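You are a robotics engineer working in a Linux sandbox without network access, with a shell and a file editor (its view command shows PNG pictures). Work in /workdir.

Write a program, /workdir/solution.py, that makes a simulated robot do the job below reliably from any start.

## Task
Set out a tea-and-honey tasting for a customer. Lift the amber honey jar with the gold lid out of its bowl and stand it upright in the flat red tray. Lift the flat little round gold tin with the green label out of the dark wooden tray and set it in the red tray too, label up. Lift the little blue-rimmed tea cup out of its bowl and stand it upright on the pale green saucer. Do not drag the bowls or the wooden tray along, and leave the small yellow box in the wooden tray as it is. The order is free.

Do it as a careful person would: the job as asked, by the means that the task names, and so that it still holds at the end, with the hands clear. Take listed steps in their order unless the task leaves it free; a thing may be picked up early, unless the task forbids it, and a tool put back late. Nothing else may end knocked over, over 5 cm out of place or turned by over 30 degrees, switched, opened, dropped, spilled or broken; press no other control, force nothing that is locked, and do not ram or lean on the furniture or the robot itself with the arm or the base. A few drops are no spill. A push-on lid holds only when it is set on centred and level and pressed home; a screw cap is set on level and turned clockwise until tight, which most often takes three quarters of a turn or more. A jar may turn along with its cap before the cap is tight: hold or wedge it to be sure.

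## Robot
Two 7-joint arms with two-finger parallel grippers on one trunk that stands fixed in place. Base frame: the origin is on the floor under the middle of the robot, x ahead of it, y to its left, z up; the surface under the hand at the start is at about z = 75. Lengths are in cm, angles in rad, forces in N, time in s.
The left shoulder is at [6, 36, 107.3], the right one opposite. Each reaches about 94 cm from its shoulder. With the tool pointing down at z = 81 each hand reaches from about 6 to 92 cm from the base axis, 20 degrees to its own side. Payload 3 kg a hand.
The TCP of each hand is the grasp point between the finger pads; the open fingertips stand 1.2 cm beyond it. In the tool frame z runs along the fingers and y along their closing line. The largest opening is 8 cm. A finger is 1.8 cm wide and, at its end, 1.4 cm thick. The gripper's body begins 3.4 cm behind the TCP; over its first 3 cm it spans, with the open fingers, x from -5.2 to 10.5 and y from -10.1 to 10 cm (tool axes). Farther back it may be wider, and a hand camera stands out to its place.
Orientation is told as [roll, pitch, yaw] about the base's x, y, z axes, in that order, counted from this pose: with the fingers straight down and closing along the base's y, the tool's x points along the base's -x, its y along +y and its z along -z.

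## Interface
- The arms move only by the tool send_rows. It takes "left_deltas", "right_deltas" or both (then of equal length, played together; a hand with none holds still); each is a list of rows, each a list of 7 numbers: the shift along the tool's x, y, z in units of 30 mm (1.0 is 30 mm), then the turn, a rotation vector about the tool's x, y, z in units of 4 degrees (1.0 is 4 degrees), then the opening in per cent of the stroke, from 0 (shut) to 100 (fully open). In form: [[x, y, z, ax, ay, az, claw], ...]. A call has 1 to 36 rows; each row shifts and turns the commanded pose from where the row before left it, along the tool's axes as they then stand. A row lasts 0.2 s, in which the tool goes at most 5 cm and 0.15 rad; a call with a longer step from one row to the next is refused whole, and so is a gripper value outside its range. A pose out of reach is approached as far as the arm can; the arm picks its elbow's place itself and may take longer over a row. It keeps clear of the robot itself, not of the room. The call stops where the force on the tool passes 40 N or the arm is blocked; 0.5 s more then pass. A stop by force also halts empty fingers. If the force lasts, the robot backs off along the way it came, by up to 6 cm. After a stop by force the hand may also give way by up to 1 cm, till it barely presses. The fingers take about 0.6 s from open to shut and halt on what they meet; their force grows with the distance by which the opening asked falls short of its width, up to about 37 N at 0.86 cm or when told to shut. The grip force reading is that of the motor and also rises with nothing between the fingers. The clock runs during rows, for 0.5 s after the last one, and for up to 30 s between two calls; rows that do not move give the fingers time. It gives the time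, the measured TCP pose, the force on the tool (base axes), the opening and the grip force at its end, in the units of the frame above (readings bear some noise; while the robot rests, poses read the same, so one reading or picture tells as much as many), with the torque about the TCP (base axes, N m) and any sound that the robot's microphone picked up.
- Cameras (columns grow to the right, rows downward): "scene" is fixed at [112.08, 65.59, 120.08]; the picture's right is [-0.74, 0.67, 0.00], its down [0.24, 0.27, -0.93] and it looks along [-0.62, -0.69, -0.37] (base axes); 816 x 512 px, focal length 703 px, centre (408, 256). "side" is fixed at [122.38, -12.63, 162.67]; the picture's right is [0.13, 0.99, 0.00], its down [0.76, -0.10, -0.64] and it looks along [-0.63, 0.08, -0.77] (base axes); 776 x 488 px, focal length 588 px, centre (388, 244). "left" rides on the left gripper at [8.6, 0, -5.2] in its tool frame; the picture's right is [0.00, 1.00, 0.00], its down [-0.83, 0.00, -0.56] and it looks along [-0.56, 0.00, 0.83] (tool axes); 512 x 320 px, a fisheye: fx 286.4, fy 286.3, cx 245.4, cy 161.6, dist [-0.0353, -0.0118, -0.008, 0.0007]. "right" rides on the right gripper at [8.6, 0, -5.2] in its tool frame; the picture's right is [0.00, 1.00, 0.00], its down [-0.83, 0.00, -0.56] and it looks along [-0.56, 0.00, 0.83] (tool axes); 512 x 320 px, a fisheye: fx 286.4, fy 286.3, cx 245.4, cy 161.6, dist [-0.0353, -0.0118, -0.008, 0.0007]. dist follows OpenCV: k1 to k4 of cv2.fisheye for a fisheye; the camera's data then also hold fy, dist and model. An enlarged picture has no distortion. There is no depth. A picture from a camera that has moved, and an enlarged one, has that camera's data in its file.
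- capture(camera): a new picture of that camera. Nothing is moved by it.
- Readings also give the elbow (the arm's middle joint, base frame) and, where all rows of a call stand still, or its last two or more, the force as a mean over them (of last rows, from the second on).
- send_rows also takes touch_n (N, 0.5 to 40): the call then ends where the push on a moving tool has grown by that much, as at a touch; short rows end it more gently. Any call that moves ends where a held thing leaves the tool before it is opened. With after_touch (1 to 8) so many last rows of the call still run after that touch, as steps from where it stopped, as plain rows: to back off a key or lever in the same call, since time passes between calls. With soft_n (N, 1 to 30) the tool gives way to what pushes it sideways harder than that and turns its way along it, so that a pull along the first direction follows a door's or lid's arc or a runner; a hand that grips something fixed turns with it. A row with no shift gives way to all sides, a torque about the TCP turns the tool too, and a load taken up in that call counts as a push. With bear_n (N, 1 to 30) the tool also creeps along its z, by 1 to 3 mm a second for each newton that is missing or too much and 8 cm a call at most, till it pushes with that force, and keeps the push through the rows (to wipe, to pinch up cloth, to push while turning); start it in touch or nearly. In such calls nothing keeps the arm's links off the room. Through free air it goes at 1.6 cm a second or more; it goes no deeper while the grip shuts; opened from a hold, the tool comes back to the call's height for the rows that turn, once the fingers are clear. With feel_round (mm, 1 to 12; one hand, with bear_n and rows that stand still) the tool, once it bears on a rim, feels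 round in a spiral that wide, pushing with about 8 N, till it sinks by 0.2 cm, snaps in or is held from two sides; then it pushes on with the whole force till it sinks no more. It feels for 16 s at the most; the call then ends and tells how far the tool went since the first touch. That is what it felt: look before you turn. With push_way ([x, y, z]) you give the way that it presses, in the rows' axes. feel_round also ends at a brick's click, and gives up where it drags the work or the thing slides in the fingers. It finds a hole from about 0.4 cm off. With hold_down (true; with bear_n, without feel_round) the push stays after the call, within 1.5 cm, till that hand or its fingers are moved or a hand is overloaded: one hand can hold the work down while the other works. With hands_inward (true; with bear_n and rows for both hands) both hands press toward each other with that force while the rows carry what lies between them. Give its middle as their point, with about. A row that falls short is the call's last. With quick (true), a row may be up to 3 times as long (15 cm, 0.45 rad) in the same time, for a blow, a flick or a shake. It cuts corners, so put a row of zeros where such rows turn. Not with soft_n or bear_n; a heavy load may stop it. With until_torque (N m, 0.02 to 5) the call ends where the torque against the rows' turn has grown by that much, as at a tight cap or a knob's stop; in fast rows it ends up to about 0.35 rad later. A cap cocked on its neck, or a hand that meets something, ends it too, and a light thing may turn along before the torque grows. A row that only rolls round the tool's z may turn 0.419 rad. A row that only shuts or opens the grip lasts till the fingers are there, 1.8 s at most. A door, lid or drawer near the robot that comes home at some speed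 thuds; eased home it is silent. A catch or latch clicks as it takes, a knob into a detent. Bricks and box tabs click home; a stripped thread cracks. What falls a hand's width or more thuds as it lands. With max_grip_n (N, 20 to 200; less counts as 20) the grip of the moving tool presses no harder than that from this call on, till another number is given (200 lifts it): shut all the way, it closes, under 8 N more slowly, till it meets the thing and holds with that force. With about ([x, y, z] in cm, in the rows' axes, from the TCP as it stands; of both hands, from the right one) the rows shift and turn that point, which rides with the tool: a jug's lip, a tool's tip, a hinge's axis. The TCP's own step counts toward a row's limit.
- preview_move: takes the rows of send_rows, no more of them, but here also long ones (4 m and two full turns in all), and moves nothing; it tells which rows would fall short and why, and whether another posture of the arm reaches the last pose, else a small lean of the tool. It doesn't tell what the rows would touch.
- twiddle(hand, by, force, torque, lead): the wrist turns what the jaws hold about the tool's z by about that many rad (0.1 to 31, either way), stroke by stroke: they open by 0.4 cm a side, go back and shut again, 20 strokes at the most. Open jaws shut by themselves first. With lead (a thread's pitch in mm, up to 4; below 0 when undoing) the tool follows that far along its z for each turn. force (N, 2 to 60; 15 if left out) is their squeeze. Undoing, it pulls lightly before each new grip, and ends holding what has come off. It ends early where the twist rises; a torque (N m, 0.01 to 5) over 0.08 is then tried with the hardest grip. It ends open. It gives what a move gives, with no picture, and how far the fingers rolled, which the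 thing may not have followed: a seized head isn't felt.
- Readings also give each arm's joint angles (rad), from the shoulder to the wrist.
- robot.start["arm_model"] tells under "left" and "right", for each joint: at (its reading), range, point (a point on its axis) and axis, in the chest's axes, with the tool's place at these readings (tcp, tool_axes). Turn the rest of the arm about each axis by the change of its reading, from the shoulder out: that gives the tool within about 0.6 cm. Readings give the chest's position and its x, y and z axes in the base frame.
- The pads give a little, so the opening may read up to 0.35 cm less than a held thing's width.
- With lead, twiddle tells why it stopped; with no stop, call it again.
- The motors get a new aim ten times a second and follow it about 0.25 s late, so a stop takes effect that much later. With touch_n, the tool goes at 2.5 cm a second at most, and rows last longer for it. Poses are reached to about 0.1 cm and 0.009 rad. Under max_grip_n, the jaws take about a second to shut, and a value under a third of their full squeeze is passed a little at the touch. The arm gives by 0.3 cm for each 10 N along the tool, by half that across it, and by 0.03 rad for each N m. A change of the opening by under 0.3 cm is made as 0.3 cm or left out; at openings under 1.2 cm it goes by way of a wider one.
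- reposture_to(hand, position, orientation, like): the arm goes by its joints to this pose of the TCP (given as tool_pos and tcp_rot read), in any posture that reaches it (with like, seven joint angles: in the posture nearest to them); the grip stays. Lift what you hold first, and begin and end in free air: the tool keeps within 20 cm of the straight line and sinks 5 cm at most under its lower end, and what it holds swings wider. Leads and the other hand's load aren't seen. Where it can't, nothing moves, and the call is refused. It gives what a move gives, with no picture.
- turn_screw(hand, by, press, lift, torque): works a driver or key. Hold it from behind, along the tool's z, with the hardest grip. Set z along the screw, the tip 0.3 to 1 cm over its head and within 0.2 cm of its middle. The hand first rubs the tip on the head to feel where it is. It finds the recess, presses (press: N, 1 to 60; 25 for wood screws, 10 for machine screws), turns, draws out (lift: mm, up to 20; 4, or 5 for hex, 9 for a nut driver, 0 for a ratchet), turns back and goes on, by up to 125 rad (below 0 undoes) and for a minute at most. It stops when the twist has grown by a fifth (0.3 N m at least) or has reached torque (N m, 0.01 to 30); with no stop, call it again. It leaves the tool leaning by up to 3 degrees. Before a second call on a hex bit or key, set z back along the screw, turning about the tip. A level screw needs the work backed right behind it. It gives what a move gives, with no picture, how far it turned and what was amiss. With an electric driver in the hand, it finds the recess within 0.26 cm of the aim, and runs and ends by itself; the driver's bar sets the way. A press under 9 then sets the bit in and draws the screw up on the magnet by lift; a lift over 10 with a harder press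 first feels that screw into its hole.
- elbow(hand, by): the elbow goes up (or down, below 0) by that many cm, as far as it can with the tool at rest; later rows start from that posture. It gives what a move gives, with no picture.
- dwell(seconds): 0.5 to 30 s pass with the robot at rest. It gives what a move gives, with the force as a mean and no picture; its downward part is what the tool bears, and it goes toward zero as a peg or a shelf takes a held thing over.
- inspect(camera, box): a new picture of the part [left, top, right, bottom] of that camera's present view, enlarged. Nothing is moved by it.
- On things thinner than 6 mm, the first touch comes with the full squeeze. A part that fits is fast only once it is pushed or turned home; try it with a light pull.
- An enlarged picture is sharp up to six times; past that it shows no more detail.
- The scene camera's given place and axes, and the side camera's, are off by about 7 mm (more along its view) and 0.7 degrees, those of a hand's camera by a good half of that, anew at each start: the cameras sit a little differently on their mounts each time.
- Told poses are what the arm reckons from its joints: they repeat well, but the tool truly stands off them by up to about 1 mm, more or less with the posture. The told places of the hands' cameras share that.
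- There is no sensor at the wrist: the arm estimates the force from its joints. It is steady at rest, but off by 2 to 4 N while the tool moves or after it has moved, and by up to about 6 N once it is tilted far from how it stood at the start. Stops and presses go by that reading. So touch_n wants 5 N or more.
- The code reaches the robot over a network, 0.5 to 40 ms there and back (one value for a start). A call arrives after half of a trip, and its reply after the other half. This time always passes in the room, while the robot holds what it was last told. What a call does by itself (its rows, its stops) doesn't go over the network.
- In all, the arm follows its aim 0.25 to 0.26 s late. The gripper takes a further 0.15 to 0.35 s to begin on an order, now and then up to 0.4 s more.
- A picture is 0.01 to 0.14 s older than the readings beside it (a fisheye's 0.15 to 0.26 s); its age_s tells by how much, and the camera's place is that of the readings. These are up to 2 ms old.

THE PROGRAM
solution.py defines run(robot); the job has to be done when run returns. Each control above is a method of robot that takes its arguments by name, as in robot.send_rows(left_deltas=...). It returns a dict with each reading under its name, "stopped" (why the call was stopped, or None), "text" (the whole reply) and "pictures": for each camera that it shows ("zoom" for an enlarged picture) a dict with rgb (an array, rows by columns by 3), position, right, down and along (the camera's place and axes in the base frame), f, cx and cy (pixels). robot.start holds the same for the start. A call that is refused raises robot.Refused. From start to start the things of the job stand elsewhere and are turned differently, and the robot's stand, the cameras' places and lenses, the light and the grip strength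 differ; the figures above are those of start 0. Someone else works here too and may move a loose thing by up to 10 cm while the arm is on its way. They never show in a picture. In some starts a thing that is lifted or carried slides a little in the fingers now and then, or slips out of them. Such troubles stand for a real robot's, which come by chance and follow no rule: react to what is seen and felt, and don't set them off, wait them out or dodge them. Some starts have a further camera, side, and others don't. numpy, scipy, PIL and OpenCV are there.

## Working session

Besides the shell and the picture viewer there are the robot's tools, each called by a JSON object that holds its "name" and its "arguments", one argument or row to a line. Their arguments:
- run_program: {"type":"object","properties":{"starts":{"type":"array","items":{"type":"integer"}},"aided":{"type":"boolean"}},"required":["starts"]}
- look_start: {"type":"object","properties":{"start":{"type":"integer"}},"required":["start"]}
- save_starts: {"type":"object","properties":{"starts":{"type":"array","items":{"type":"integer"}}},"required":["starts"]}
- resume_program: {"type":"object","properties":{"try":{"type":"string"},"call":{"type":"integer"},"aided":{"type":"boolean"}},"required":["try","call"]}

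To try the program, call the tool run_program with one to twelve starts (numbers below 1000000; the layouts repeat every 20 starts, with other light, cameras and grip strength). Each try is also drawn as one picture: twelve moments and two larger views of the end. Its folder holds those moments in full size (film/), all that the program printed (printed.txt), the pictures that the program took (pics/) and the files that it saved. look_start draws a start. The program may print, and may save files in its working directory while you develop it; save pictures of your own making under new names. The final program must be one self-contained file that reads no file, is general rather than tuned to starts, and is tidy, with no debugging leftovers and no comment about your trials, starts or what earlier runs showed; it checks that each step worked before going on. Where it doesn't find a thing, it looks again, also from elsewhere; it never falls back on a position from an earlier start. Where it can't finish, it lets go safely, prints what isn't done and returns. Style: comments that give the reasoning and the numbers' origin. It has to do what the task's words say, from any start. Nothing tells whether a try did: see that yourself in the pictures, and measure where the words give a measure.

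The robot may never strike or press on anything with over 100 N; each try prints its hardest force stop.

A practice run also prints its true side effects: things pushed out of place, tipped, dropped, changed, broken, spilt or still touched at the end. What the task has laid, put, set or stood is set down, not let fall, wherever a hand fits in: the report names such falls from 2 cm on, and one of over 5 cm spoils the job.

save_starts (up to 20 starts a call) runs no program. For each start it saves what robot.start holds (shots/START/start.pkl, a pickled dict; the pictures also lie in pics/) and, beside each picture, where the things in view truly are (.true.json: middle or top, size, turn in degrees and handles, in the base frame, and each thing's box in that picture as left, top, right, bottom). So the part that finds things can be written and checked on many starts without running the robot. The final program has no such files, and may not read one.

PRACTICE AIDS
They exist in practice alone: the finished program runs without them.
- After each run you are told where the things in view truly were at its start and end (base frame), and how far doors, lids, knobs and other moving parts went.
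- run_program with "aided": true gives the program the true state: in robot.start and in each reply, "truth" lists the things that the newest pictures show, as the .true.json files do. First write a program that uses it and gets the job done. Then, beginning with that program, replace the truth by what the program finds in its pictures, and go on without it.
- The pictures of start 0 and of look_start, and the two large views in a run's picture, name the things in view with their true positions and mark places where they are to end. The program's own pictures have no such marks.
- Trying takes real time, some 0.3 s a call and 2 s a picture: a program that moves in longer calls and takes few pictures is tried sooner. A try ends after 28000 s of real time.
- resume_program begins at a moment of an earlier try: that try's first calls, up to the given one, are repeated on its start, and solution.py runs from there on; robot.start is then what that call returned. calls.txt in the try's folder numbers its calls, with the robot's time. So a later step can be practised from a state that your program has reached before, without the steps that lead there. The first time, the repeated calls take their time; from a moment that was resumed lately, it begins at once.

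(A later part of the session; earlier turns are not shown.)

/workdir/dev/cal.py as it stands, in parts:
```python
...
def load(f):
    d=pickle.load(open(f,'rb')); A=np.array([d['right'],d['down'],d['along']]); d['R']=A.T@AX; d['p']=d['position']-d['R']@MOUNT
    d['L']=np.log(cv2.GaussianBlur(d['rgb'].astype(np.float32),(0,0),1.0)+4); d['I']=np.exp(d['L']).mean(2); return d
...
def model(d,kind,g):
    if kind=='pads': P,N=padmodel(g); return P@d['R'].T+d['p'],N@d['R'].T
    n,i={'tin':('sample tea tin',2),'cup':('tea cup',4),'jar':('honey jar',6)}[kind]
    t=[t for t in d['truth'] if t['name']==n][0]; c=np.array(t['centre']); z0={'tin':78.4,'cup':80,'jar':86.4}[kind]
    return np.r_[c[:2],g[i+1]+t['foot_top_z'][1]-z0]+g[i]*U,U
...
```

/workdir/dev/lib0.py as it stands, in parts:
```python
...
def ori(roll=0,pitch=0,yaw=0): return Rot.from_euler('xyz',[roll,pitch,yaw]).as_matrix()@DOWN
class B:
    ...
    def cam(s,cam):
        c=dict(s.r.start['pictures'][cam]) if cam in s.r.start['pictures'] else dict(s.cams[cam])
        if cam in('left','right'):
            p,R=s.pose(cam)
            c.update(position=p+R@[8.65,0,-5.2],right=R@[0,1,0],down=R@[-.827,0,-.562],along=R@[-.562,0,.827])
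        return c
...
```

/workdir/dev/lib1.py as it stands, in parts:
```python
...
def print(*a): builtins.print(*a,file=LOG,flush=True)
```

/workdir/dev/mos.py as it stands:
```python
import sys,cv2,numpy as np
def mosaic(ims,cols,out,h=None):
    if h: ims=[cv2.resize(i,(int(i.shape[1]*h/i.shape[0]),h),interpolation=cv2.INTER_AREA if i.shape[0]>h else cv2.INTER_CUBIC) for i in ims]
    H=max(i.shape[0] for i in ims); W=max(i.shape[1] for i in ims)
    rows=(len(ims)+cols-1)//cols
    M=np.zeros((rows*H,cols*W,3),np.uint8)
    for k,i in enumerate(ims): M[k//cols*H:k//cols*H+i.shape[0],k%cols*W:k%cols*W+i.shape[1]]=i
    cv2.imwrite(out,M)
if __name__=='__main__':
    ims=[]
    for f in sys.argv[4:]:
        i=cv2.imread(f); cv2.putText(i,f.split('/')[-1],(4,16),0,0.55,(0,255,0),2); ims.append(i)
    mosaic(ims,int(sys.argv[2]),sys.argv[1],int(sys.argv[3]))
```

```bash
cd /workdir && cat > dev/s1_head.py <<'E'
"""Set out a tea-and-honey tasting: jar and tin into the red tray, cup onto the saucer.

Everything is found with the hand cameras, which are first calibrated on their own finger pads.
Each thing then goes through the same loop: look, plan a grip that suits both the pick and the
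set-down, look again from just above, grip, carry low, set down by touch, and look whether it
stands where it should. Whatever goes amiss on the way (a thing moved, a slip) only sends the
loop back to looking. Lengths are in cm, angles in rad, forces in N, places in the base frame.
"""
from dataclasses import dataclass, replace
from typing import Callable

import cv2
import numpy as np
from scipy.ndimage import gaussian_filter1d
from scipy.optimize import least_squares
from scipy.spatial.transform import Rotation

DEG = np.pi / 180
UP = np.array([0.0, 0.0, 1.0])
COUNTER = 75.0  # height of the counter, from the robot's description


def unit(vector):
    return vector / (np.linalg.norm(vector, axis=-1, keepdims=True) + 1e-12)


def level(angle):
    """Horizontal unit vector(s) at this angle from the x axis."""
    return np.stack([np.cos(angle), np.sin(angle), np.zeros_like(angle)], -1)


def tipped(axis):
    """The shortest rotation that takes the vertical to this axis."""
    return Rotation.from_rotvec(unit(np.cross(UP, axis)) * np.arccos(np.clip(axis[2], -1, 1))).as_matrix()


def at_height(point, z):
    return np.array([point[0], point[1], z])


E
cat > dev/s2_vision.py <<'E'
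# ------------------------------------------------------------------------------------------------
# Pictures and colours
# ------------------------------------------------------------------------------------------------

# Each camera is white-balanced so that the counter gets this colour; porcelain is then neutral.
COUNTER_RGB = np.array([170.0, 150.0, 105.0])


class Picture:
    """A hand camera's picture with its corrected place. Hidden pixels are NaN."""

    def __init__(self, shot, shift=0.0, gains=(1.0, 1.0, 1.0), hiders=()):
        self.shot = shot
        self.place = np.asarray(shot["position"], float) + shift
        self.axes = np.array([shot["right"], shot["down"], shot["along"]], float)
        # One ceiling for all channels keeps glare white; the +4 calms the ratios in the dark.
        rgb = np.minimum(shot["rgb"] * np.asarray(gains), 255 * min(gains)).astype(np.float32)
        self.rgb = cv2.GaussianBlur(rgb, (0, 0), 1.0) + 4
        hidden = np.zeros(rgb.shape[:2], np.uint8)
        for points in hiders:
            corners = np.clip(self.project(points), -3000, 3000).astype(np.int32)
            cv2.fillConvexPoly(hidden, cv2.convexHull(corners), 1)
        self.rgb[hidden > 0] = np.nan
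        self.light = self.rgb.mean(2) / np.float32(COUNTER_RGB.mean())  # 1 on the counter
        self.red = np.log(self.rgb[..., 0] / self.rgb[..., 1])          # +0.12 on the counter
        self.blue = np.log(self.rgb[..., 2] / self.rgb[..., 1])         # -0.35 on the counter

    def project(self, points):
        shot = self.shot
        ray = (points - self.place) @ self.axes.T
        if shot.get("model") == "fisheye":
            angle = np.arctan2(np.hypot(ray[..., 0], ray[..., 1]), ray[..., 2])
            square = np.minimum(angle, 1.2) ** 2  # the lens polynomial folds back outside the picture
            radius = angle * (1 + square * np.polyval(np.asarray(shot["dist"])[::-1], square))
            flat = unit(ray[..., :2]) * radius[..., None]
        else:
            flat = ray[..., :2] / np.maximum(ray[..., 2:], 1e-2)
        return flat * [shot["f"], shot.get("fy", shot["f"])] + [shot["cx"], shot["cy"]]

    def sample(self, image, points):
        """The image's values where a 2-D array of points appears; NaN where it is not seen."""
        pixels = self.project(points).astype(np.float32)
        return cv2.remap(image.astype(np.float32), pixels, None, cv2.INTER_LINEAR,
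                         borderValue=(np.nan,) * 4)


def over(value, limit, softness=0.08):
    """A soft threshold, from 0 below the limit to 1 above it."""
    return np.clip((value - limit) / softness + 0.5, 0, 1)


# Each limit lies about midway between a material's measured (red, blue) and its neighbours'.
def label_green(p):  # (-0.52, -0.15)
    return over(-p.red, 0.3, 0.15)


def rim_blue(p):  # (-0.23, +0.32), much paler in a blurred picture
    return over(p.blue - p.red, 0.2, 0.2) * over(p.blue, 0.03)


def saucer_green(p):  # (-0.15, -0.08)
    return over(-p.red, 0.07, 0.05) * over(p.red, -0.32) * over(-p.blue, -0.06) * over(p.blue, -0.26)


def tray_red(p):  # (+0.67, 0)
    return over(p.red, 0.38) * over(p.blue, -0.25)


def bare_counter(p):  # (+0.12, -0.35)
    return (over(-p.blue, 0.2) * over(p.blue, -0.6) * over(p.red, 0.0, 0.05) * over(-p.red, -0.3)
            * over(p.light, 0.55, 0.15))


def dark_wood(p):  # half as light as the counter, and greyer where the lamps gleam on it
    return (over(-p.light, -0.8, 0.15) * over(p.rgb[..., 2] - p.rgb[..., 0], -42, 12)
            * over(p.red, -0.1))


def box_yellow(p):  # (+0.05, -0.8), or washed out by glare
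    return np.maximum(over(-p.blue, 0.55), over(p.light, 1.4, 0.2)) * over(p.light, 0.7, 0.2)


def lid_gold(p):  # (+0.04, -0.5), or washed out by glare
    return (np.maximum(over(-p.blue, 0.3), over(p.light, 1.4, 0.2)) * over(p.light, 0.4, 0.15)
            * over(-abs(p.red), -0.25))


def porcelain(p):  # (0, 0)
    return over(-abs(p.red), -0.12) * over(p.blue, -0.17) * over(p.light, 0.5, 0.2)


# ------------------------------------------------------------------------------------------------
# The things
# ------------------------------------------------------------------------------------------------

@dataclass(frozen=True, eq=False)
class Kind:
    """Size and looks of one sort of thing, measured on the things themselves."""
    name: str
    half: tuple            # (radius,) if round, else half of the length and of the width
    height: float
    colour: Callable
    wall: float = 0.0      # a vessel's wall thickness ...
    floor: float = 0.0     # ... and the height of its floor
    circle: float = 0.0    # radius of the circle on top by which a round thing is located
    band: tuple = ()       # radii between which its colour shows
    edge: Callable = None  # an image that falls off, or for a thin rim peaks, at that circle

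    @property
    def radius(self):
        return float(np.linalg.norm(self.half))


TIN = Kind("tea tin", (2.6,), 3.0, label_green, circle=2.07, band=(1.3, 1.9),
           edge=lambda p: p.blue - 2 * p.red)
JAR = Kind("honey jar", (3.6,), 9.5, lid_gold, circle=3.14, band=(0.0, 2.8),
           edge=lambda p: 1.5 * p.light)
CUP = Kind("tea cup", (3.3,), 4.3, rim_blue, circle=3.11, band=(3.0, 3.25),
           edge=lambda p: p.blue - p.red)
BOWL = Kind("bowl", (5.6,), 5.9, porcelain, wall=1.3, floor=0.7, circle=5.4, band=(4.2, 5.1))
SAUCER = Kind("saucer", (5.0,), 1.2, saucer_green, floor=1.2)
RED_TRAY = Kind("red tray", (6.0, 11.0), 1.2, tray_red, wall=0.6, floor=0.4)
WOOD_TRAY = Kind("wooden tray", (8.0, 6.5), 3.0, dark_wood, wall=0.6, floor=0.4)
BOX = Kind("yellow box", (3.75, 3.0), 4.5, box_yellow)


@dataclass(eq=False)
class Thing:
    kind: Kind
    top: np.ndarray          # the middle of its top
    axis: np.ndarray = None  # from its foot to its top
    yaw: float = 0.0

    def __post_init__(self):
        self.axis = UP if self.axis is None else self.axis

    @property
    def foot(self):
        return self.top - self.kind.height * self.axis

    @property
    def lean(self):
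        return np.arccos(np.clip(self.axis[2], -1, 1))

    def local(self, points):
        """Points in the thing's own axes, counted from the middle of its top."""
        return (points - self.top) @ tipped(self.axis) @ Rotation.from_euler("z", self.yaw).as_matrix()

    def outside(self, points):
        """How far the points lie outside its outline; negative inside."""
        flat, half = self.local(points)[..., :2], self.kind.half
        if len(half) == 1:
            return np.linalg.norm(flat, axis=-1) - half[0]
        beyond = abs(flat) - half
        return np.linalg.norm(np.maximum(beyond, 0), axis=-1) + np.minimum(beyond.max(-1), 0)

    def gap(self, points):
        """How far the points keep from it. All below it counts as solid, as hands come from above."""
        kind, side, above = self.kind, self.outside(points), self.local(points)[..., 2]
        gap = np.maximum(side, above)
        if kind.wall:
            gap = np.maximum(gap, np.minimum(-side - kind.wall, above + kind.height - kind.floor))
        return gap


# ------------------------------------------------------------------------------------------------
# Finding things in pictures
# ------------------------------------------------------------------------------------------------

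def grid(centre, span, cell, axes=np.eye(3)):
    """A square of points about the centre: rows along the first axis, columns along the second."""
    steps = np.arange(-round(span / cell), round(span / cell) + 1) * cell
    return centre + steps[:, None, None] * axes[:, 0] + steps[None, :, None] * axes[:, 1]


def correlate(values, kernel):
    return cv2.filter2D(np.nan_to_num(values).astype(np.float32), -1, kernel.astype(np.float32),
                        borderType=cv2.BORDER_CONSTANT)


def find_patch(picture, kind, near, span, least=0.5, before=None):
    """Locate a thing of one plain colour, whose top is at the height of `near`.

    Its outline is laid so as to cover as much of its colour, and as little of the ground around
    it, as can be. What is hidden or glaring counts for neither, so a part of it (the share
    `least`) is enough; what that part leaves open is kept as it was `before`.
    """
    ground = dark_wood if kind is BOX else bare_counter
    images = np.dstack([kind.colour(picture), ground(picture)])
    # Its sides show in a slanting view; the mean of the top's and the foot's plan allows for them.
    depths = (0.0,) if kind in (BOX, SAUCER) else (0.0, kind.height)
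    found = Thing(kind, near)
    for cell, reach, turns in ((0.4, span, np.arange(-90, 90, 6)), (0.12, 0.7, np.arange(-4, 5))):
        points = grid(found.top, reach + kind.radius, cell)
        plan = np.mean([picture.sample(images, points - depth * UP) for depth in depths], 0)
        penalty = 1e3 * (abs(points - found.top).max(-1) > reach)
        if before:
            penalty = penalty + 0.5 * np.linalg.norm(points - before.top, axis=-1)
        options = []
        for yaw in found.yaw + turns * DEG if len(kind.half) == 2 else [0.0]:
            shape = over(-Thing(kind, 0 * UP, yaw=yaw).outside(grid(0 * UP, kind.radius, cell)), 0, cell)
            score = correlate(plan[..., 0] - plan[..., 1], shape) * cell ** 2 - penalty
            options.append((score.max(), points.reshape(-1, 3)[score.argmax()], yaw))
        _, top, yaw = max(options, key=lambda option: option[0])
        found = Thing(kind, top, yaw=yaw)
    own, other = np.nan_to_num(plan[found.outside(points) < 0]).mean(0)
    return found if own >= least and other < 0.5 * own else None


def guess_circles(picture, kind, near, span, axis=UP, count=1):
    """Likely places of a round thing's top in the plane through `near`, as (score, thing).

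    The score is the share of its circle along which an edge runs, times the share of its band
    that has the right colour.
    """
    cell = 0.16
    points = grid(near, span + kind.circle, cell, tipped(axis))
    plan = picture.sample(np.dstack([np.log(picture.light), picture.red, picture.blue,
                                     kind.colour(picture)]), points)
    slope = np.gradient(cv2.GaussianBlur(plan[..., :3], (0, 0), 0.7), axis=(0, 1))
    # Squared as complex numbers, rising and falling edges add up instead of cancelling.
    edges = ((slope[0] + 1j * slope[1]) ** 2).sum(-1)
    edges /= abs(edges) + 0.03 ** 2
    offsets = grid(0 * UP, kind.circle + 0.5, cell) @ [1, 1j, 0]
    ring = np.exp(-0.5 * ((abs(offsets) - kind.circle) / 0.16) ** 2)
    ring = ring / ring.sum() * np.exp(2j * np.angle(offsets))
    band = (abs(offsets) >= kind.band[0]) & (abs(offsets) <= kind.band[1])
    score = ((correlate(edges.real, ring.real) + correlate(edges.imag, ring.imag))
             * correlate(plan[..., 3], band / band.sum()))
    guesses = []
    for _ in range(count):
        top = points.reshape(-1, 3)[score.argmax()]
        guesses.append((float(score.max()), Thing(kind, top, axis)))
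        score[np.linalg.norm(points - top, axis=-1) < kind.radius] = -1
    return guesses


def trace_edge(picture, image, points, outward, tangent, reach, ridge=False):
    """Seek an edge within `reach` of each point of an outline.

    Returns a function that tells how far such points lie off the edge (cm), and each edge's
    strength: the fall of the image there, or the ridge's height; NaN where it is hidden.
    """
    cell = 0.02
    steps = np.arange(-reach - 0.2, reach + 0.21, cell)
    profile = picture.sample(image, points[:, None] + outward[:, None] * steps[:, None])
    if ridge:
        response = (gaussian_filter1d(profile, 3, mode="nearest")
                    - gaussian_filter1d(profile, 12, mode="nearest", truncate=1.5))
    else:
        response = -5 * gaussian_filter1d(profile, 2, order=1, mode="nearest")
    response = np.where(abs(steps) <= reach, response, -1)
    best = np.nan_to_num(response, nan=-1).argmax(1)
    strength = np.where(np.isnan(response[:, len(steps) // 2]), np.nan,
                        response[np.arange(len(points)), best])
    seen = picture.project(points + outward * steps[best, None])
    across = unit(picture.project(points + 0.01 * tangent) - picture.project(points))[:, ::-1] * [1, -1]
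    across *= np.linalg.norm(points - picture.place, axis=1, keepdims=True) / picture.shot["f"]
    return lambda moved: ((picture.project(moved) - seen) * across).sum(1), strength


def fit_circle(pictures, guess, may_lean=False):
    """Fit a round thing's top circle to the edges in the pictures; its size gives the distance.

    Returns the thing and the share of the visible circle that lies on a clear edge.
    """
    kind, spokes = guess.kind, level(np.arange(0, 360, 6) * DEG)

    def placed(values):
        turn = tipped(guess.axis) @ Rotation.from_rotvec([*values[3:] * may_lean, 0]).as_matrix()
        return guess.top + values[:3] + kind.circle * spokes @ turn.T, spokes @ turn.T, turn[:, 2]

    def misses(values):
        points = placed(values)[0]
        return np.concatenate([off(points)[clear] for off, clear in traces])

    values = np.zeros(5)
    for reach in (0.5, 0.25, 0.15):
        points, outward, axis = placed(values)
        traces, visible = [], 0
        for picture in pictures:
            off, strength = trace_edge(picture, kind.edge(picture), points, outward,
                                       np.cross(axis, outward), reach, ridge=kind is CUP)
            if kind is JAR:  # on the side that faces the camera, gold goes on down the lid's skirt
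                strength[(unit(picture.place - points) * outward).sum(1) > 0.1] = np.nan
            traces.append((off, strength > 0.06))
            visible += np.isfinite(strength).sum()
        values = least_squares(lambda v: np.r_[misses(v), 0.01 * v], values,
                               loss="cauchy", f_scale=reach / 4).x
    share = (abs(misses(values)) < 0.06).sum() / max(visible, len(spokes) / 2)
    return Thing(kind, guess.top + values[:3], placed(values)[2]), share


def camera_error(picture, tcp, turn):
    """How far the camera sits off its told place (tool axes), from a picture of the shut pads.

    Their side is a dark rectangle between light fingers: at x = 0.9, 1.654 wide, up to z = 1.04.
    Its place in the picture gives the error across the view, its width the error along it.
    """
    x, half, end, cell = 0.9, 0.827, 1.04, 0.04
    points = grid(tcp + turn @ [x, 0, end], 2.8, cell, turn[:, 1:])
    y, z, _ = grid(0 * UP, 1.3, cell).transpose(2, 0, 1)
    pads = (abs(y) < half) & (z < 0)
    around = (abs(y) < 1.2) & (z < 0.3) & ~pads
    plan = picture.sample(np.log(picture.light), points)
    score = correlate(plan, around / around.sum() - pads / pads.sum())
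    shift = points.reshape(-1, 3)[score.argmax()] - points.mean((0, 1))

    outline = [([x, side * half, z], [0, side, 0]) for side in (-1, 1) for z in np.linspace(-0.25, 0.85, 12)]
    outline += [([x, y, end], [0, 0, 1]) for y in np.linspace(-0.65, 0.65, 12)]
    points, outward = np.array(outline).transpose(1, 0, 2) @ turn.T
    for reach in (0.2, 0.1):
        off, strength = trace_edge(picture, -np.sqrt(picture.light), tcp + points + shift, outward,
                                   np.cross(turn[:, 0], outward), reach)
        fit = least_squares(lambda s: off(tcp + points + s), shift, loss="cauchy", f_scale=0.03)
        shift = fit.x
    good = (abs(fit.fun) < 0.03) & (strength > 0.1)
    return -shift @ turn if good.mean() > 0.85 and np.linalg.norm(shift) < 2 else None


E
cat > dev/h.py <<'E'
import sys,glob,pickle,time
sys.path.insert(0,'/workdir/dev')
exec(''.join(open(f).read() for f in sorted(glob.glob('/workdir/dev/s[0-9]_*.py'))))
from mos import mosaic
from lib0 import ori
NAME={TIN:'sample tea tin',JAR:'honey jar',CUP:'tea cup',BOWL:'tea bowl',SAUCER:'saucer',RED_TRAY:'void card tray',WOOD_TRAY:'tin tray',BOX:'tea sample box'}
def raw(run,tag): return pickle.load(open(f'{run}/p_{tag}.pkl','rb'))
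def pose(d,h): return np.array(d['read'][h+'_tool_pos']),ori(*d['read'][h+'_tcp_rot'])
_cal={}
def cal(run,h):
    if (run,h) not in _cal:
        for t in('pads0_','pads1_'):
            try: d=raw(run,t+h)
            except FileNotFoundError: break
            e=camera_error(Picture(d),*pose(d,h))
            if e is not None: break
        p=Picture(raw(run,'survey_'+h)); g=COUNTER_RGB/(np.nanmedian(p.sample(p.rgb,grid(np.array([78,p.place[1],75]),12,.5,np.diag([1,2,1]))),(0,1))-4)
        _cal[run,h]=e,g
    return _cal[run,h]
def pic(run,tag,held=None):
    h='right' if 'cup' in tag or 'right' in tag else 'left'; d=raw(run,tag); e,g=cal(run,h); p,R=pose(d,h); w=d['read'][h+'_width']/2
    if e is None: e=np.zeros(3)
    hid=[np.array([[x,s*(w+y),z] for x in(-1.2,1.2) for y,z in((-.2,1.4),(1.6,1.4),(-.2,-1),(3,-2),(3,-3.4),(1,-3.4))])@R.T+p for s in(-1,1)]
    if held:
        c=true(d,held)[0]; hid.append(np.concatenate([c+level(np.arange(0,6.3,.3))*(held.radius+.3)-k*UP for k in(0,held.height)]))
    P=Picture(d,R@e,g,hid); P.d=d; return P
def true(d,kind): return [np.r_[t['centre'][:2],t['foot_top_z'][1]] for t in d['truth'] if t['name']==NAME[kind]]
E
cat > dev/t1.py <<'E'
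from h import *
np.set_printoptions(precision=2,suppress=True,linewidth=200)
runs=sorted(glob.glob('/workdir/runs/00[579]_*')); res={}
for r in runs:
    for h in('left','right'):
        if cal(r,h)[0] is None: print('no cal',r,h)
    for tag,k in(('tin0',TIN),('tin1',TIN),('tinc',TIN),('end_tin',TIN),('tinheld',TIN),('jar0',JAR),('jar1',JAR),('jarc',JAR),('end_jar',JAR),('cup0',CUP),('cup1',CUP),('cupc',CUP),('end_cup',CUP),('cupheld2',CUP)):
        try: p=pic(r,tag); t=true(p.d,k)[0]
        except (FileNotFoundError,IndexError): continue
        if 'held' in tag and '009' not in r: continue
        if cal(r,'right' if k is CUP else 'left')[0] is None: continue
        s,g=guess_circles(p,k,t+[1,1,0],4)[0]; f,sh=fit_circle([p],g); f2,sh2=fit_circle([p],f,True)
        res.setdefault((tag,'far' if '009' in r else 'near'),[]).append([*(f.top-t),s,sh,f2.lean/DEG])
for k,v in sorted(res.items()):
    v=np.array(v); print(k,len(v),'mean',v[:,:3].mean(0),'sd',v[:,:3].std(0),'max',abs(v[:,:3]).max(0),'min score,share',v[:,3:5].min(0),'lean max %.1f'%v[:,5].max())
E
cd dev && time python t1.py
```

```text
no cal /workdir/runs/009_start1 left
no cal /workdir/runs/009_start12 left
no cal /workdir/runs/009_start4 left
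('cup0', 'far') 8 mean [ 0.03  0.03 -0.06] sd [0.1  0.1  0.08] max [0.2  0.23 0.18] min score,share [0.71 1.  ] lean max 1.0
('cup0', 'near') 8 mean [0.05 0.03 0.06] sd [0.1  0.16 0.16] max [0.24 0.3  0.39] min score,share [0.67 0.98] lean max 1.5
('cup1', 'far') 8 mean [ 0.08  0.05 -0.11] sd [0.08 0.07 0.07] max [0.27 0.18 0.19] min score,share [0.19 0.92] lean max 2.2
('cup1', 'near') 8 mean [-0.06  0.02 -0.07] sd [0.08 0.09 0.1 ] max [0.22 0.22 0.23] min score,share [0.42 0.93] lean max 1.8
('cupc', 'far') 8 mean [0.12 0.08 0.27] sd [0.1  0.1  0.09] max [0.3  0.28 0.43] min score,share [0.47 1.  ] lean max 3.0
('cupheld2', 'far') 8 mean [ 1.36 -0.83 -0.1 ] sd [2.38 1.41 0.48] max [5.51 3.88 1.07] min score,share [0.   0.17] lean max 67.5
('end_cup', 'far') 8 mean [ 0.04 -0.02  0.04] sd [0.08 0.11 0.09] max [0.13 0.21 0.2 ] min score,share [0.75 1.  ] lean max 1.1
('end_jar', 'far') 5 mean [-0.07  0.06 -0.46] sd [0.03 0.08 0.1 ] max [0.1  0.12 0.56] min score,share [0.76 1.  ] lean max 2.9
('end_tin', 'far') 5 mean [-0.96 -1.03  0.24] sd [1.99 2.08 0.43] max [4.94 5.18 1.09] min score,share [0.   0.19] lean max 43.1
('jar0', 'far') 5 mean [-0.12 -0.01  0.24] sd [0.07 0.08 0.19] max [0.22 0.12 0.5 ] min score,share [0.91 0.48] lean max 14.0
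('jar0', 'near') 20 mean [ 0.11  0.06 -0.55] sd [0.06 0.2  0.09] max [0.22 0.46 0.69] min score,share [0.69 0.95] lean max 2.1
('jar1', 'far') 5 mean [-0.02 -0.02 -0.26] sd [0.05 0.05 0.06] max [0.09 0.09 0.36] min score,share [0.62 0.98] lean max 1.0
('jar1', 'near') 20 mean [ 0.14  0.01 -0.3 ] sd [0.12 0.05 0.14] max [0.4  0.12 0.62] min score,share [0.67 0.82] lean max 1.2
('jarc', 'far') 5 mean [-0.09  0.02  0.3 ] sd [0.07 0.08 0.16] max [0.2  0.13 0.53] min score,share [0.91 0.47] lean max 22.6
('tin0', 'far') 5 mean [0.02 0.05 0.04] sd [0.07 0.08 0.06] max [0.1  0.11 0.15] min score,share [0.86 1.  ] lean max 21.7
('tin0', 'near') 20 mean [ 0.13 -0.01  0.07] sd [0.2  0.08 0.27] max [0.67 0.22 1.11] min score,share [0.83 0.65] lean max 9.0
('tin1', 'far') 5 mean [ 0.05  0.02 -0.03] sd [0.05 0.05 0.06] max [0.14 0.07 0.1 ] min score,share [0.87 1.  ] lean max 1.6
('tin1', 'near') 20 mean [-0.    0.04 -0.03] sd [0.07 0.06 0.1 ] max [0.15 0.25 0.3 ] min score,share [0.84 1.  ] lean max 0.9
('tinc', 'far') 5 mean [-0.09  0.09 -0.73] sd [0.06 0.09 0.07] max [0.19 0.16 0.83] min score,share [0.86 0.98] lean max 23.0
('tinheld', 'far') 3 mean [ 0.84 -0.49 -0.16] sd [0.53 0.4  0.24] max [1.37 0.84 0.5 ] min score,share [0.07 0.47] lean max 8.2<string>:263: RuntimeWarning: invalid value encountered in divide

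real	0m12.467s
user	0m11.215s
sys	0m0.819s
```

```bash
cd /workdir/dev && sed -i 's/edge=lambda p: p.blue - 2 \* p.red/edge=lambda p: -2 * p.red/; s/circle=3.14/circle=3.07/' s2_vision.py && cat > t2.py <<'E'
from h import *
ims=[]
for r,tag in(('009_start0','jar0'),('009_start2','jar0'),('009_start3','jar0'),('009_start5','jar0'),('009_start0','jar1'),('009_start3','end_jar'),('007_start1','jar0'),('007_start1','jar1')):
    p=pic('../runs/'+r,tag); t=true(p.d,JAR)[0]
    X=t+np.arange(2.5,4.1,.0125)[:,None,None]*level(np.arange(0,360,.5)*DEG)[None]
    m=np.nan_to_num(p.sample(p.rgb,X))[:,:,::-1].clip(0,255).astype(np.uint8).copy(); m[40,::8]=m[60,::8]=(0,0,255); ims.append(m)
mosaic(ims,2,'v1.png')
E
python t2.py
```

```text
(no output)
```

View /workdir/dev/v1.png

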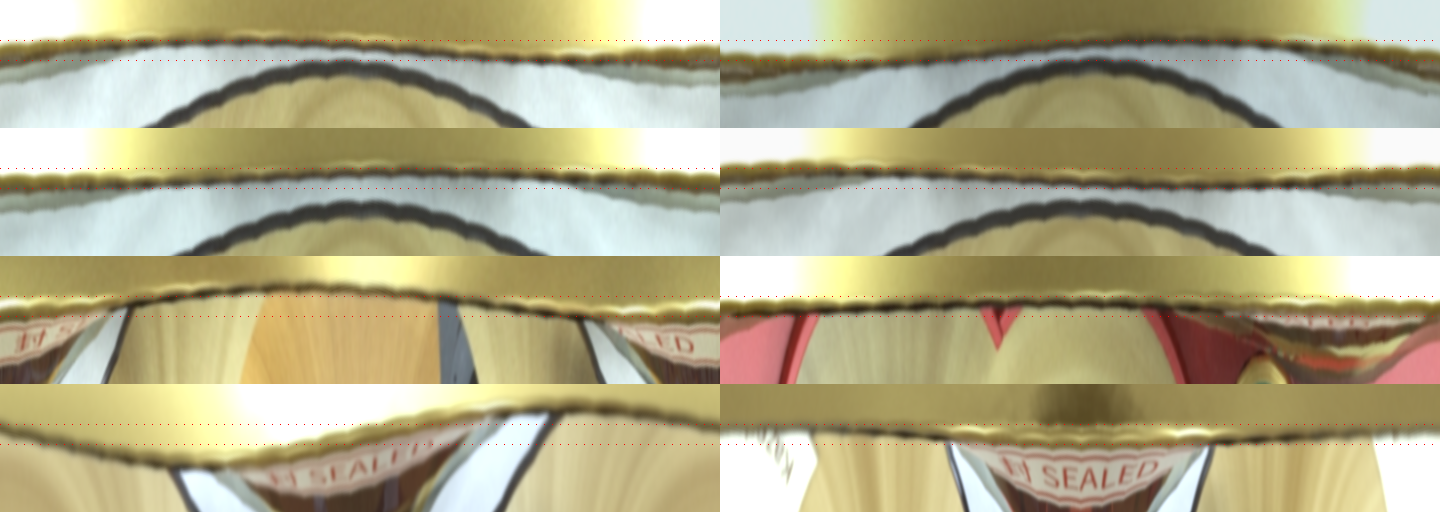

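```bash
cd /workdir/dev && python - <<'E'
s=open('s2_vision.py').read()
old=s[s.index("    response = np.where(abs(steps) <= reach, response, -1)"):s.index("    seen = picture.project(points + outward * steps[best, None])")]
new='''    hidden = np.isnan(response[:, len(steps) // 2])
    response = np.nan_to_num(response) * (abs(steps) <= reach)
    # The innermost clear peak is the thing's own: stronger ones may lie in the background.
    peaks = (response >= np.roll(response, -1, 1)) & (response >= 0.4 * response.max(1, keepdims=True))
    best = response.argmax(1) if ridge else peaks.argmax(1)
    strength = np.where(hidden, np.nan, response[np.arange(len(points)), best])
'''
open('s2_vision.py','w').write(s.replace(old,new))
E
python t1.py 2>&1 | grep -v held | cut -c1-150
cat > t3.py <<'E'
from h import *
np.set_printoptions(precision=2,suppress=True,linewidth=200)
runs=sorted(glob.glob('/workdir/runs/00[79]_*')); res={}
for r in runs:
    for tag,k,held in(('survey_left',RED_TRAY,0),('survey_left',WOOD_TRAY,0),('survey_left',BOX,0),('tinc',WOOD_TRAY,0),('tinc',BOX,0),('tinc',RED_TRAY,0),('tinheld',RED_TRAY,TIN),('jarheld',RED_TRAY,JAR),('jarheld2',RED_TRAY,JAR),('end_left',RED_TRAY,0),('survey_right',SAUCER,0),('cupheld2',SAUCER,CUP),('cupheld4',SAUCER,CUP),('end_right',SAUCER,0)):
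        try: p=pic(r,tag,held); t=true(p.d,k)[0]
        except (FileNotFoundError,IndexError): continue
        t0=time.process_time()
        if 'survey' in tag and k is not BOX: f=find_patch(p,k,np.r_[76,p.place[1],t[2]],32,.4)
        else: f=find_patch(p,k,t+[1,1,0],4 if k is BOX else 12,.15,Thing(k,t+[.5,.5,0]))
        if f is None: print('none',r,tag,k.name); continue
        res.setdefault((k.name,tag,'far' if '009' in r else 'near'),[]).append([*(f.top-t)[:2],f.yaw/DEG,time.process_time()-t0])
for k,v in sorted(res.items()):
    v=np.array(v); print(k,len(v),'mean',v.mean(0),'max',abs(v[:,:3]).max(0))
res={}
for r in runs:
    for tag in('survey_left','survey_right','tinc','jarc','cupc','end_left','end_right'):
        try: p=pic(r,tag)
        except FileNotFoundError: continue
        for k,z in((TIN,78.3),(JAR,86.4),(JAR,84.8),(CUP,80),(BOWL,80.9)):
            T=true(p.d,k)
            for s,g in guess_circles(p,k,np.r_[76,p.place[1],z],32,count=3):
                e=min([np.linalg.norm((g.top-t)[:2]) for t in T]+[9]); res.setdefault((k.name,z,tag if e<1.5 else 'FALSE'),[]).append(s)
for k,v in sorted(res.items()): print(k,len(v),np.percentile(v,[0,50,100]))
E
python t3.py
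```

```text
<string>:263: RuntimeWarning: invalid value encountered in divide
no cal /workdir/runs/009_start1 left
no cal /workdir/runs/009_start12 left
no cal /workdir/runs/009_start4 left
('cup0', 'far') 8 mean [ 0.03  0.03 -0.06] sd [0.1  0.1  0.08] max [0.2  0.23 0.18] min score,share [0.71 1.  ] lean max 1.0
('cup0', 'near') 8 mean [0.05 0.03 0.06] sd [0.1  0.16 0.16] max [0.24 0.3  0.39] min score,share [0.67 0.98] lean max 1.5
('cup1', 'far') 8 mean [ 0.08  0.05 -0.11] sd [0.08 0.07 0.07] max [0.27 0.18 0.19] min score,share [0.19 0.92] lean max 2.2
('cup1', 'near') 8 mean [-0.06  0.02 -0.07] sd [0.08 0.09 0.1 ] max [0.22 0.22 0.23] min score,share [0.42 0.93] lean max 1.8
('cupc', 'far') 8 mean [0.12 0.08 0.27] sd [0.1  0.1  0.09] max [0.3  0.28 0.43] min score,share [0.47 1.  ] lean max 3.0
('end_cup', 'far') 8 mean [ 0.04 -0.02  0.04] sd [0.08 0.11 0.09] max [0.13 0.21 0.2 ] min score,share [0.75 1.  ] lean max 1.1
('end_jar', 'far') 5 mean [ 0.   -0.03 -0.04] sd [0.04 0.09 0.08] max [0.08 0.21 0.12] min score,share [0.76 0.94] lean max 2.9
('end_tin', 'far') 5 mean [-0.74 -1.5   0.89] sd [1.55 3.   1.8 ] max [3.84 7.49 4.48] min score,share [0.   0.23] lean max 0.6
('jar0', 'far') 5 mean [-0.01 -0.01  0.03] sd [0.06 0.08 0.31] max [0.1  0.12 0.66] min score,share [0.88 0.6 ] lean max 14.0
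('jar0', 'near') 20 mean [-0.1   0.06 -0.16] sd [0.08 0.19 0.09] max [0.22 0.44 0.38] min score,share [0.72 0.93] lean max 2.5
('jar1', 'far') 5 mean [ 0.15 -0.02 -0.03] sd [0.06 0.05 0.05] max [0.24 0.1  0.1 ] min score,share [0.62 0.98] lean max 0.8
('jar1', 'near') 20 mean [-0.07  0.01 -0.08] sd [0.12 0.06 0.14] max [0.21 0.11 0.4 ] min score,share [0.68 0.8 ] lean max 1.3
('jarc', 'far') 5 mean [-0.02  0.03  0.73] sd [0.07 0.08 0.16] max [0.12 0.12 0.97] min score,share [0.9 0.5] lean max 21.0
('tin0', 'far') 5 mean [ 0.02  0.05 -0.01] sd [0.06 0.08 0.05] max [0.09 0.11 0.09] min score,share [0.86 1.  ] lean max 1.3
('tin0', 'near') 20 mean [ 0.17 -0.02 -0.01] sd [0.09 0.08 0.15] max [0.33 0.21 0.31] min score,share [0.83 1.  ] lean max 1.2
('tin1', 'far') 5 mean [ 0.04  0.02 -0.05] sd [0.05 0.05 0.06] max [0.13 0.07 0.11] min score,share [0.87 1.  ] lean max 1.7
('tin1', 'near') 20 mean [ 0.01  0.04 -0.06] sd [0.07 0.06 0.1 ] max [0.17 0.24 0.31] min score,share [0.85 1.  ] lean max 0.5
('tinc', 'far') 5 mean [-0.07  0.09 -0.69] sd [0.06 0.09 0.08] max [0.17 0.16 0.77] min score,share [0.86 1.  ] lean max 3.4
('red tray', 'end_left', 'far') 8 mean [ 0.58 -0.21 -3.38  0.16] max [ 2.76  0.48 23.  ]
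('red tray', 'end_left', 'near') 8 mean [-0.55  0.11  2.75  0.17] max [0.88 0.32 4.  ]
('red tray', 'jarheld', 'far') 8 mean [ 0.14  0.1  -0.5   0.16] max [0.32 0.32 1.  ]
('red tray', 'jarheld', 'near') 8 mean [ 0.03 -0.08 -0.12  0.16] max [0.2 0.2 1. ]
('red tray', 'jarheld2', 'far') 8 mean [0.11 0.13 0.12 0.16] max [0.32 0.44 1.  ]
('red tray', 'survey_left', 'far') 8 mean [ 0.18  0.21 -0.12  0.21] max [0.4  0.53 1.  ]
('red tray', 'survey_left', 'near') 8 mean [ 0.05 -0.1   0.    0.21] max [0.4 0.5 1. ]
('red tray', 'tinc', 'far') 8 mean [0.14 0.14 0.   0.16] max [0.36 0.48 0.  ]
('red tray', 'tinheld', 'far') 6 mean [ 0.2  -0.01 -0.17  0.16] max [0.32 0.2  1.  ]
('red tray', 'tinheld', 'near') 6 mean [-0.04 -0.05 -0.83  0.17] max [0.2 0.2 1. ]
('saucer', 'cupheld2', 'far') 8 mean [0.05 0.09 0.   0.01] max [0.08 0.2  0.  ]
('saucer', 'cupheld2', 'near') 8 mean [-0.01 -0.01  0.    0.01] max [0.2 0.2 0. ]
('saucer', 'cupheld4', 'far') 8 mean [0.03 0.03 0.   0.01] max [0.08 0.08 0.  ]
('saucer', 'cupheld4', 'near') 8 mean [-0.07  0.03  0.    0.01] max [0.2 0.2 0. ]
('saucer', 'end_right', 'far') 8 mean [0.11 0.09 0.   0.01] max [0.2  0.32 0.  ]
('saucer', 'end_right', 'near') 8 mean [-0.14 -0.08  0.    0.01] max [0.36 0.2  0.  ]
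('saucer', 'survey_right', 'far') 8 mean [0.1  0.21 0.   0.01] max [0.28 0.52 0.  ]
('saucer', 'survey_right', 'near') 8 mean [ 0.03 -0.11  0.    0.01] max [0.7  0.29 0.  ]
('wooden tray', 'survey_left', 'far') 8 mean [0.21 0.25 0.25 0.17] max [0.32 0.47 1.  ]
('wooden tray', 'survey_left', 'near') 8 mean [-0.61  0.05 -0.5   0.17] max [1.24 0.28 1.  ]
('wooden tray', 'tinc', 'far') 8 mean [0.03 0.28 0.   0.13] max [0.2  0.48 0.  ]
('yellow box', 'survey_left', 'far') 8 mean [0.15 0.11 0.12 0.04] max [0.32 0.48 1.  ]
('yellow box', 'survey_left', 'near') 8 mean [ 0.06 -0.03  0.    0.04] max [0.48 0.32 1.  ]
('yellow box', 'tinc', 'far') 8 mean [ 0.11  0.11 -1.    0.04] max [0.32 0.32 1.  ]
('bowl', 80.9, 'FALSE') 179 [0.05 0.16 0.88]
('bowl', 80.9, 'cupc') 8 [0.93 0.94 0.94]
('bowl', 80.9, 'end_left') 24 [0.21 0.72 0.87]
('bowl', 80.9, 'end_right') 4 [0.08 0.13 0.41]
('bowl', 80.9, 'jarc') 8 [0.61 0.75 0.81]
('bowl', 80.9, 'survey_left') 17 [0.23 0.36 0.5 ]
('bowl', 80.9, 'survey_right') 16 [0.3  0.75 0.82]
('bowl', 80.9, 'tinc') 8 [0.3  0.33 0.37]
('honey jar', 84.8, 'FALSE') 222 [0.15 0.34 0.62]
('honey jar', 84.8, 'end_left') 16 [0.73 0.81 0.86]
('honey jar', 84.8, 'jarc') 8 [0.62 0.66 0.75]
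('honey jar', 84.8, 'survey_left') 10 [0.45 0.59 0.76]
('honey jar', 84.8, 'tinc') 8 [0.25 0.39 0.47]
('honey jar', 86.4, 'FALSE') 221 [0.13 0.31 0.71]
('honey jar', 86.4, 'end_left') 13 [0.67 0.74 0.8 ]
('honey jar', 86.4, 'jarc') 8 [0.9  0.93 0.94]
('honey jar', 86.4, 'survey_left') 16 [0.56 0.75 0.83]
('honey jar', 86.4, 'tinc') 6 [0.31 0.4  0.47]
('tea cup', 80, 'FALSE') 209 [0.   0.03 0.25]
('tea cup', 80, 'cupc') 8 [0.48 0.71 0.78]
('tea cup', 80, 'end_left') 16 [0.36 0.57 0.7 ]
('tea cup', 80, 'end_right') 16 [0.29 0.43 0.73]
('tea cup', 80, 'survey_right') 15 [0.02 0.15 0.48]
('tea tin', 78.3, 'FALSE') 217 [0.   0.02 0.43]
('tea tin', 78.3, 'cupc') 7 [0.61 0.72 0.78]
('tea tin', 78.3, 'end_left') 15 [0.7  0.86 0.93]
('tea tin', 78.3, 'jarc') 1 [0.89 0.89 0.89]
('tea tin', 78.3, 'survey_left') 16 [0.65 0.82 0.9 ]
('tea tin', 78.3, 'tinc') 8 [0.81 0.87 0.89]<string>:263: RuntimeWarning: invalid value encountered in divide
```

```bash
cd /workdir/dev && python - <<'E'
s=open('s2_vision.py').read()
s=s.replace('''BOWL = Kind("bowl", (5.6,), 5.9, porcelain, wall=1.3, floor=0.7, circle=5.4, band=(4.2, 5.1))
''','''BOWL = Kind("bowl", (5.6,), 5.9, porcelain, wall=1.3, floor=0.7, circle=5.4, band=(4.2, 5.1))
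''')
s=s.replace('''BOX = Kind("yellow box", (3.75, 3.0), 4.5, box_yellow)
''','''BOX = Kind("yellow box", (3.75, 3.0), 4.5, box_yellow)

BOWL_OF = {JAR: replace(BOWL, name="jar's bowl"), CUP: replace(BOWL, name="cup's bowl")}
# The flat tin goes first: once the tall jar is in the tray, it is in the way of the wide hand.
GOAL_OF = {TIN: RED_TRAY, JAR: RED_TRAY, CUP: SAUCER}
''')
s=s.replace('''    def local(self, points):''','''    def hull(self, margin=0.0):
        """Points on the top and bottom edges of a round thing."""
        ring = (self.kind.radius + margin) * level(np.arange(0, 360, 15) * DEG) @ tipped(self.axis).T
        return np.concatenate([self.top + ring, self.foot + ring])

    def local(self, points):''')
s=s.replace("plan[..., 0] - plan[..., 1], shape","plan[..., 0] - 0.7 * plan[..., 1], shape")
s=s.replace('''    edges = ((slope[0] + 1j * slope[1]) ** 2).sum(-1)''','''    edges = np.nan_to_num((slope[0] + 1j * slope[1]) ** 2).sum(-1)''')
s=s.replace('''def camera_error(''','''def measure(pictures, guess, span, axes):
    """The round thing within `span` of the guess, with about one of these axes; else None."""
    kind = guess.kind
    guesses = [found for picture in pictures for axis in axes for depth in (-1.3, 0, 1.3)
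               for found in guess_circles(picture, kind, guess.top + depth * unit(guess.top - picture.place),
                                          span, axis)]
    guesses.sort(key=lambda found: -found[0])
    best, best_share = None, 0.7  # a true fit has over 0.9 of its circle on an edge, a false one 0.3
    for score, start in guesses[:2 + len(axes) // 3]:
        if score < 0.1:
            break
        thing, share = fit_circle(pictures, start, may_lean=True)
        if thing.lean < 4 * DEG:  # within the fit's own error
            thing = fit_circle(pictures, replace(thing, axis=UP))[0]
        if share > best_share and -1.5 < thing.hull()[:, 2].min() - COUNTER < 5.5:
            best, best_share = thing, share
    return best


def sag(picture, thing):
    """How far a held tin or jar hangs below where it is thought to be, or None.

    Going down its side that faces the camera, the colour of its top ends at a known depth.
    """
    toward = thing.local(picture.place)
    spokes = level(np.arctan2(toward[1], toward[0]) + np.linspace(-0.4, 0.4, 15)) @ tipped(thing.axis).T
    depths = np.arange(-0.3, 4.0, 0.05)
    points = thing.top + thing.kind.circle * spokes - depths[:, None, None] * thing.axis
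    colour = np.nan_to_num(picture.sample(thing.kind.colour(picture), points), nan=1.0)
    ended = np.quantile(colour, 0.8 if thing.kind is TIN else 0.5, axis=1) < 0.5  # the label bears print
    skirt = 0.45 if thing.kind is JAR else 0.0
    return depths[ended.argmax()] - skirt if ended.any() and not ended[0] else None


def camera_error(''')
open('s2_vision.py','w').write(s)
E
cat > t4.py <<'E'
from h import *
np.set_printoptions(precision=2,suppress=True,linewidth=200)
for r in sorted(glob.glob('/workdir/runs/00[79]_*')):
    o=[]
    for tag,k in(('tinheld',TIN),('jarheld',JAR),('jarheld2',JAR)):
        try: p=pic(r,tag); t=true(p.d,k)[0]
        except (FileNotFoundError,IndexError): continue
        o.append((tag,np.array([sag(p,Thing(k,t+d*UP)) for d in(0,1,2.5)],float)))
    print(r[-12:],cal(r,'left')[0] is None,*o)
E
python t4.py | sed 's/array//g'
```

```text
s/007_start1 False ('tinheld', ([nan, 0.5, 2. ])) ('jarheld', ([-0.2,  0.8,  2.3]))
/007_start12 False ('tinheld', ([0.15, 1.15, 2.65])) ('jarheld', ([-0.05,  0.95,  2.45]))
/007_start16 False ('tinheld', ([-0.2,  0.8,  2.3])) ('jarheld', ([0.25, 1.25, 2.75]))
/007_start18 False ('jarheld', ([-0.2,  0.8,  2.3]))
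/007_start19 False ('tinheld', ([nan, 0.6, 2.1])) ('jarheld', ([-0. ,  1. ,  2.5]))
s/007_start3 False ('jarheld', ([-0.15,  0.85,  2.35]))
s/007_start7 False ('tinheld', ([0.15, 1.15, 2.65])) ('jarheld', ([0.25, 1.25, 2.75]))
s/007_start9 False ('tinheld', ([0.3, 1.3, 2.8])) ('jarheld', ([0.65, 1.65, 3.15]))
s/009_start0 False ('tinheld', ([0.15, 1.15, 2.65])) ('jarheld', ([0.05, 1.05, 2.55])) ('jarheld2', ([0.05, 1.05, 2.55]))
s/009_start1 True ('tinheld', ([0.8, 1.8, 3.3])) ('jarheld', ([ 0.4 , -0.45,  1.05])) ('jarheld2', ([ 0.4, -0.5,  1. ]))
/009_start12 True ('tinheld', ([0.7, 1.7, 3.2])) ('jarheld', ([ 0.4, -0.4,  1.1])) ('jarheld2', ([ 0.35, -0.5 ,  1.  ]))
s/009_start2 False ('tinheld', ([-0. ,  1. ,  2.5])) ('jarheld', ([-0.1,  0.9,  2.4])) ('jarheld2', ([-0.15,  0.85,  2.35]))
s/009_start3 False ('jarheld', ([0.05, 1.05, 0.1 ])) ('jarheld2', ([-0.  ,  1.  ,  0.05]))
s/009_start4 True ('tinheld', ([0.75, 0.45, 1.95])) ('jarheld', ([ 0.35, -0.4 ,  1.1 ])) ('jarheld2', ([ 0.45, -0.3 ,  1.2 ]))
s/009_start5 False ('jarheld', ([-0.05,  0.95,  2.45])) ('jarheld2', ([-0. ,  1. ,  2.5]))
s/009_start7 False ('tinheld', ([0.15, 1.15, 2.65])) ('jarheld', ([0.05, 1.05, 2.55])) ('jarheld2', ([-0.1,  0.9,  2.4]))
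```

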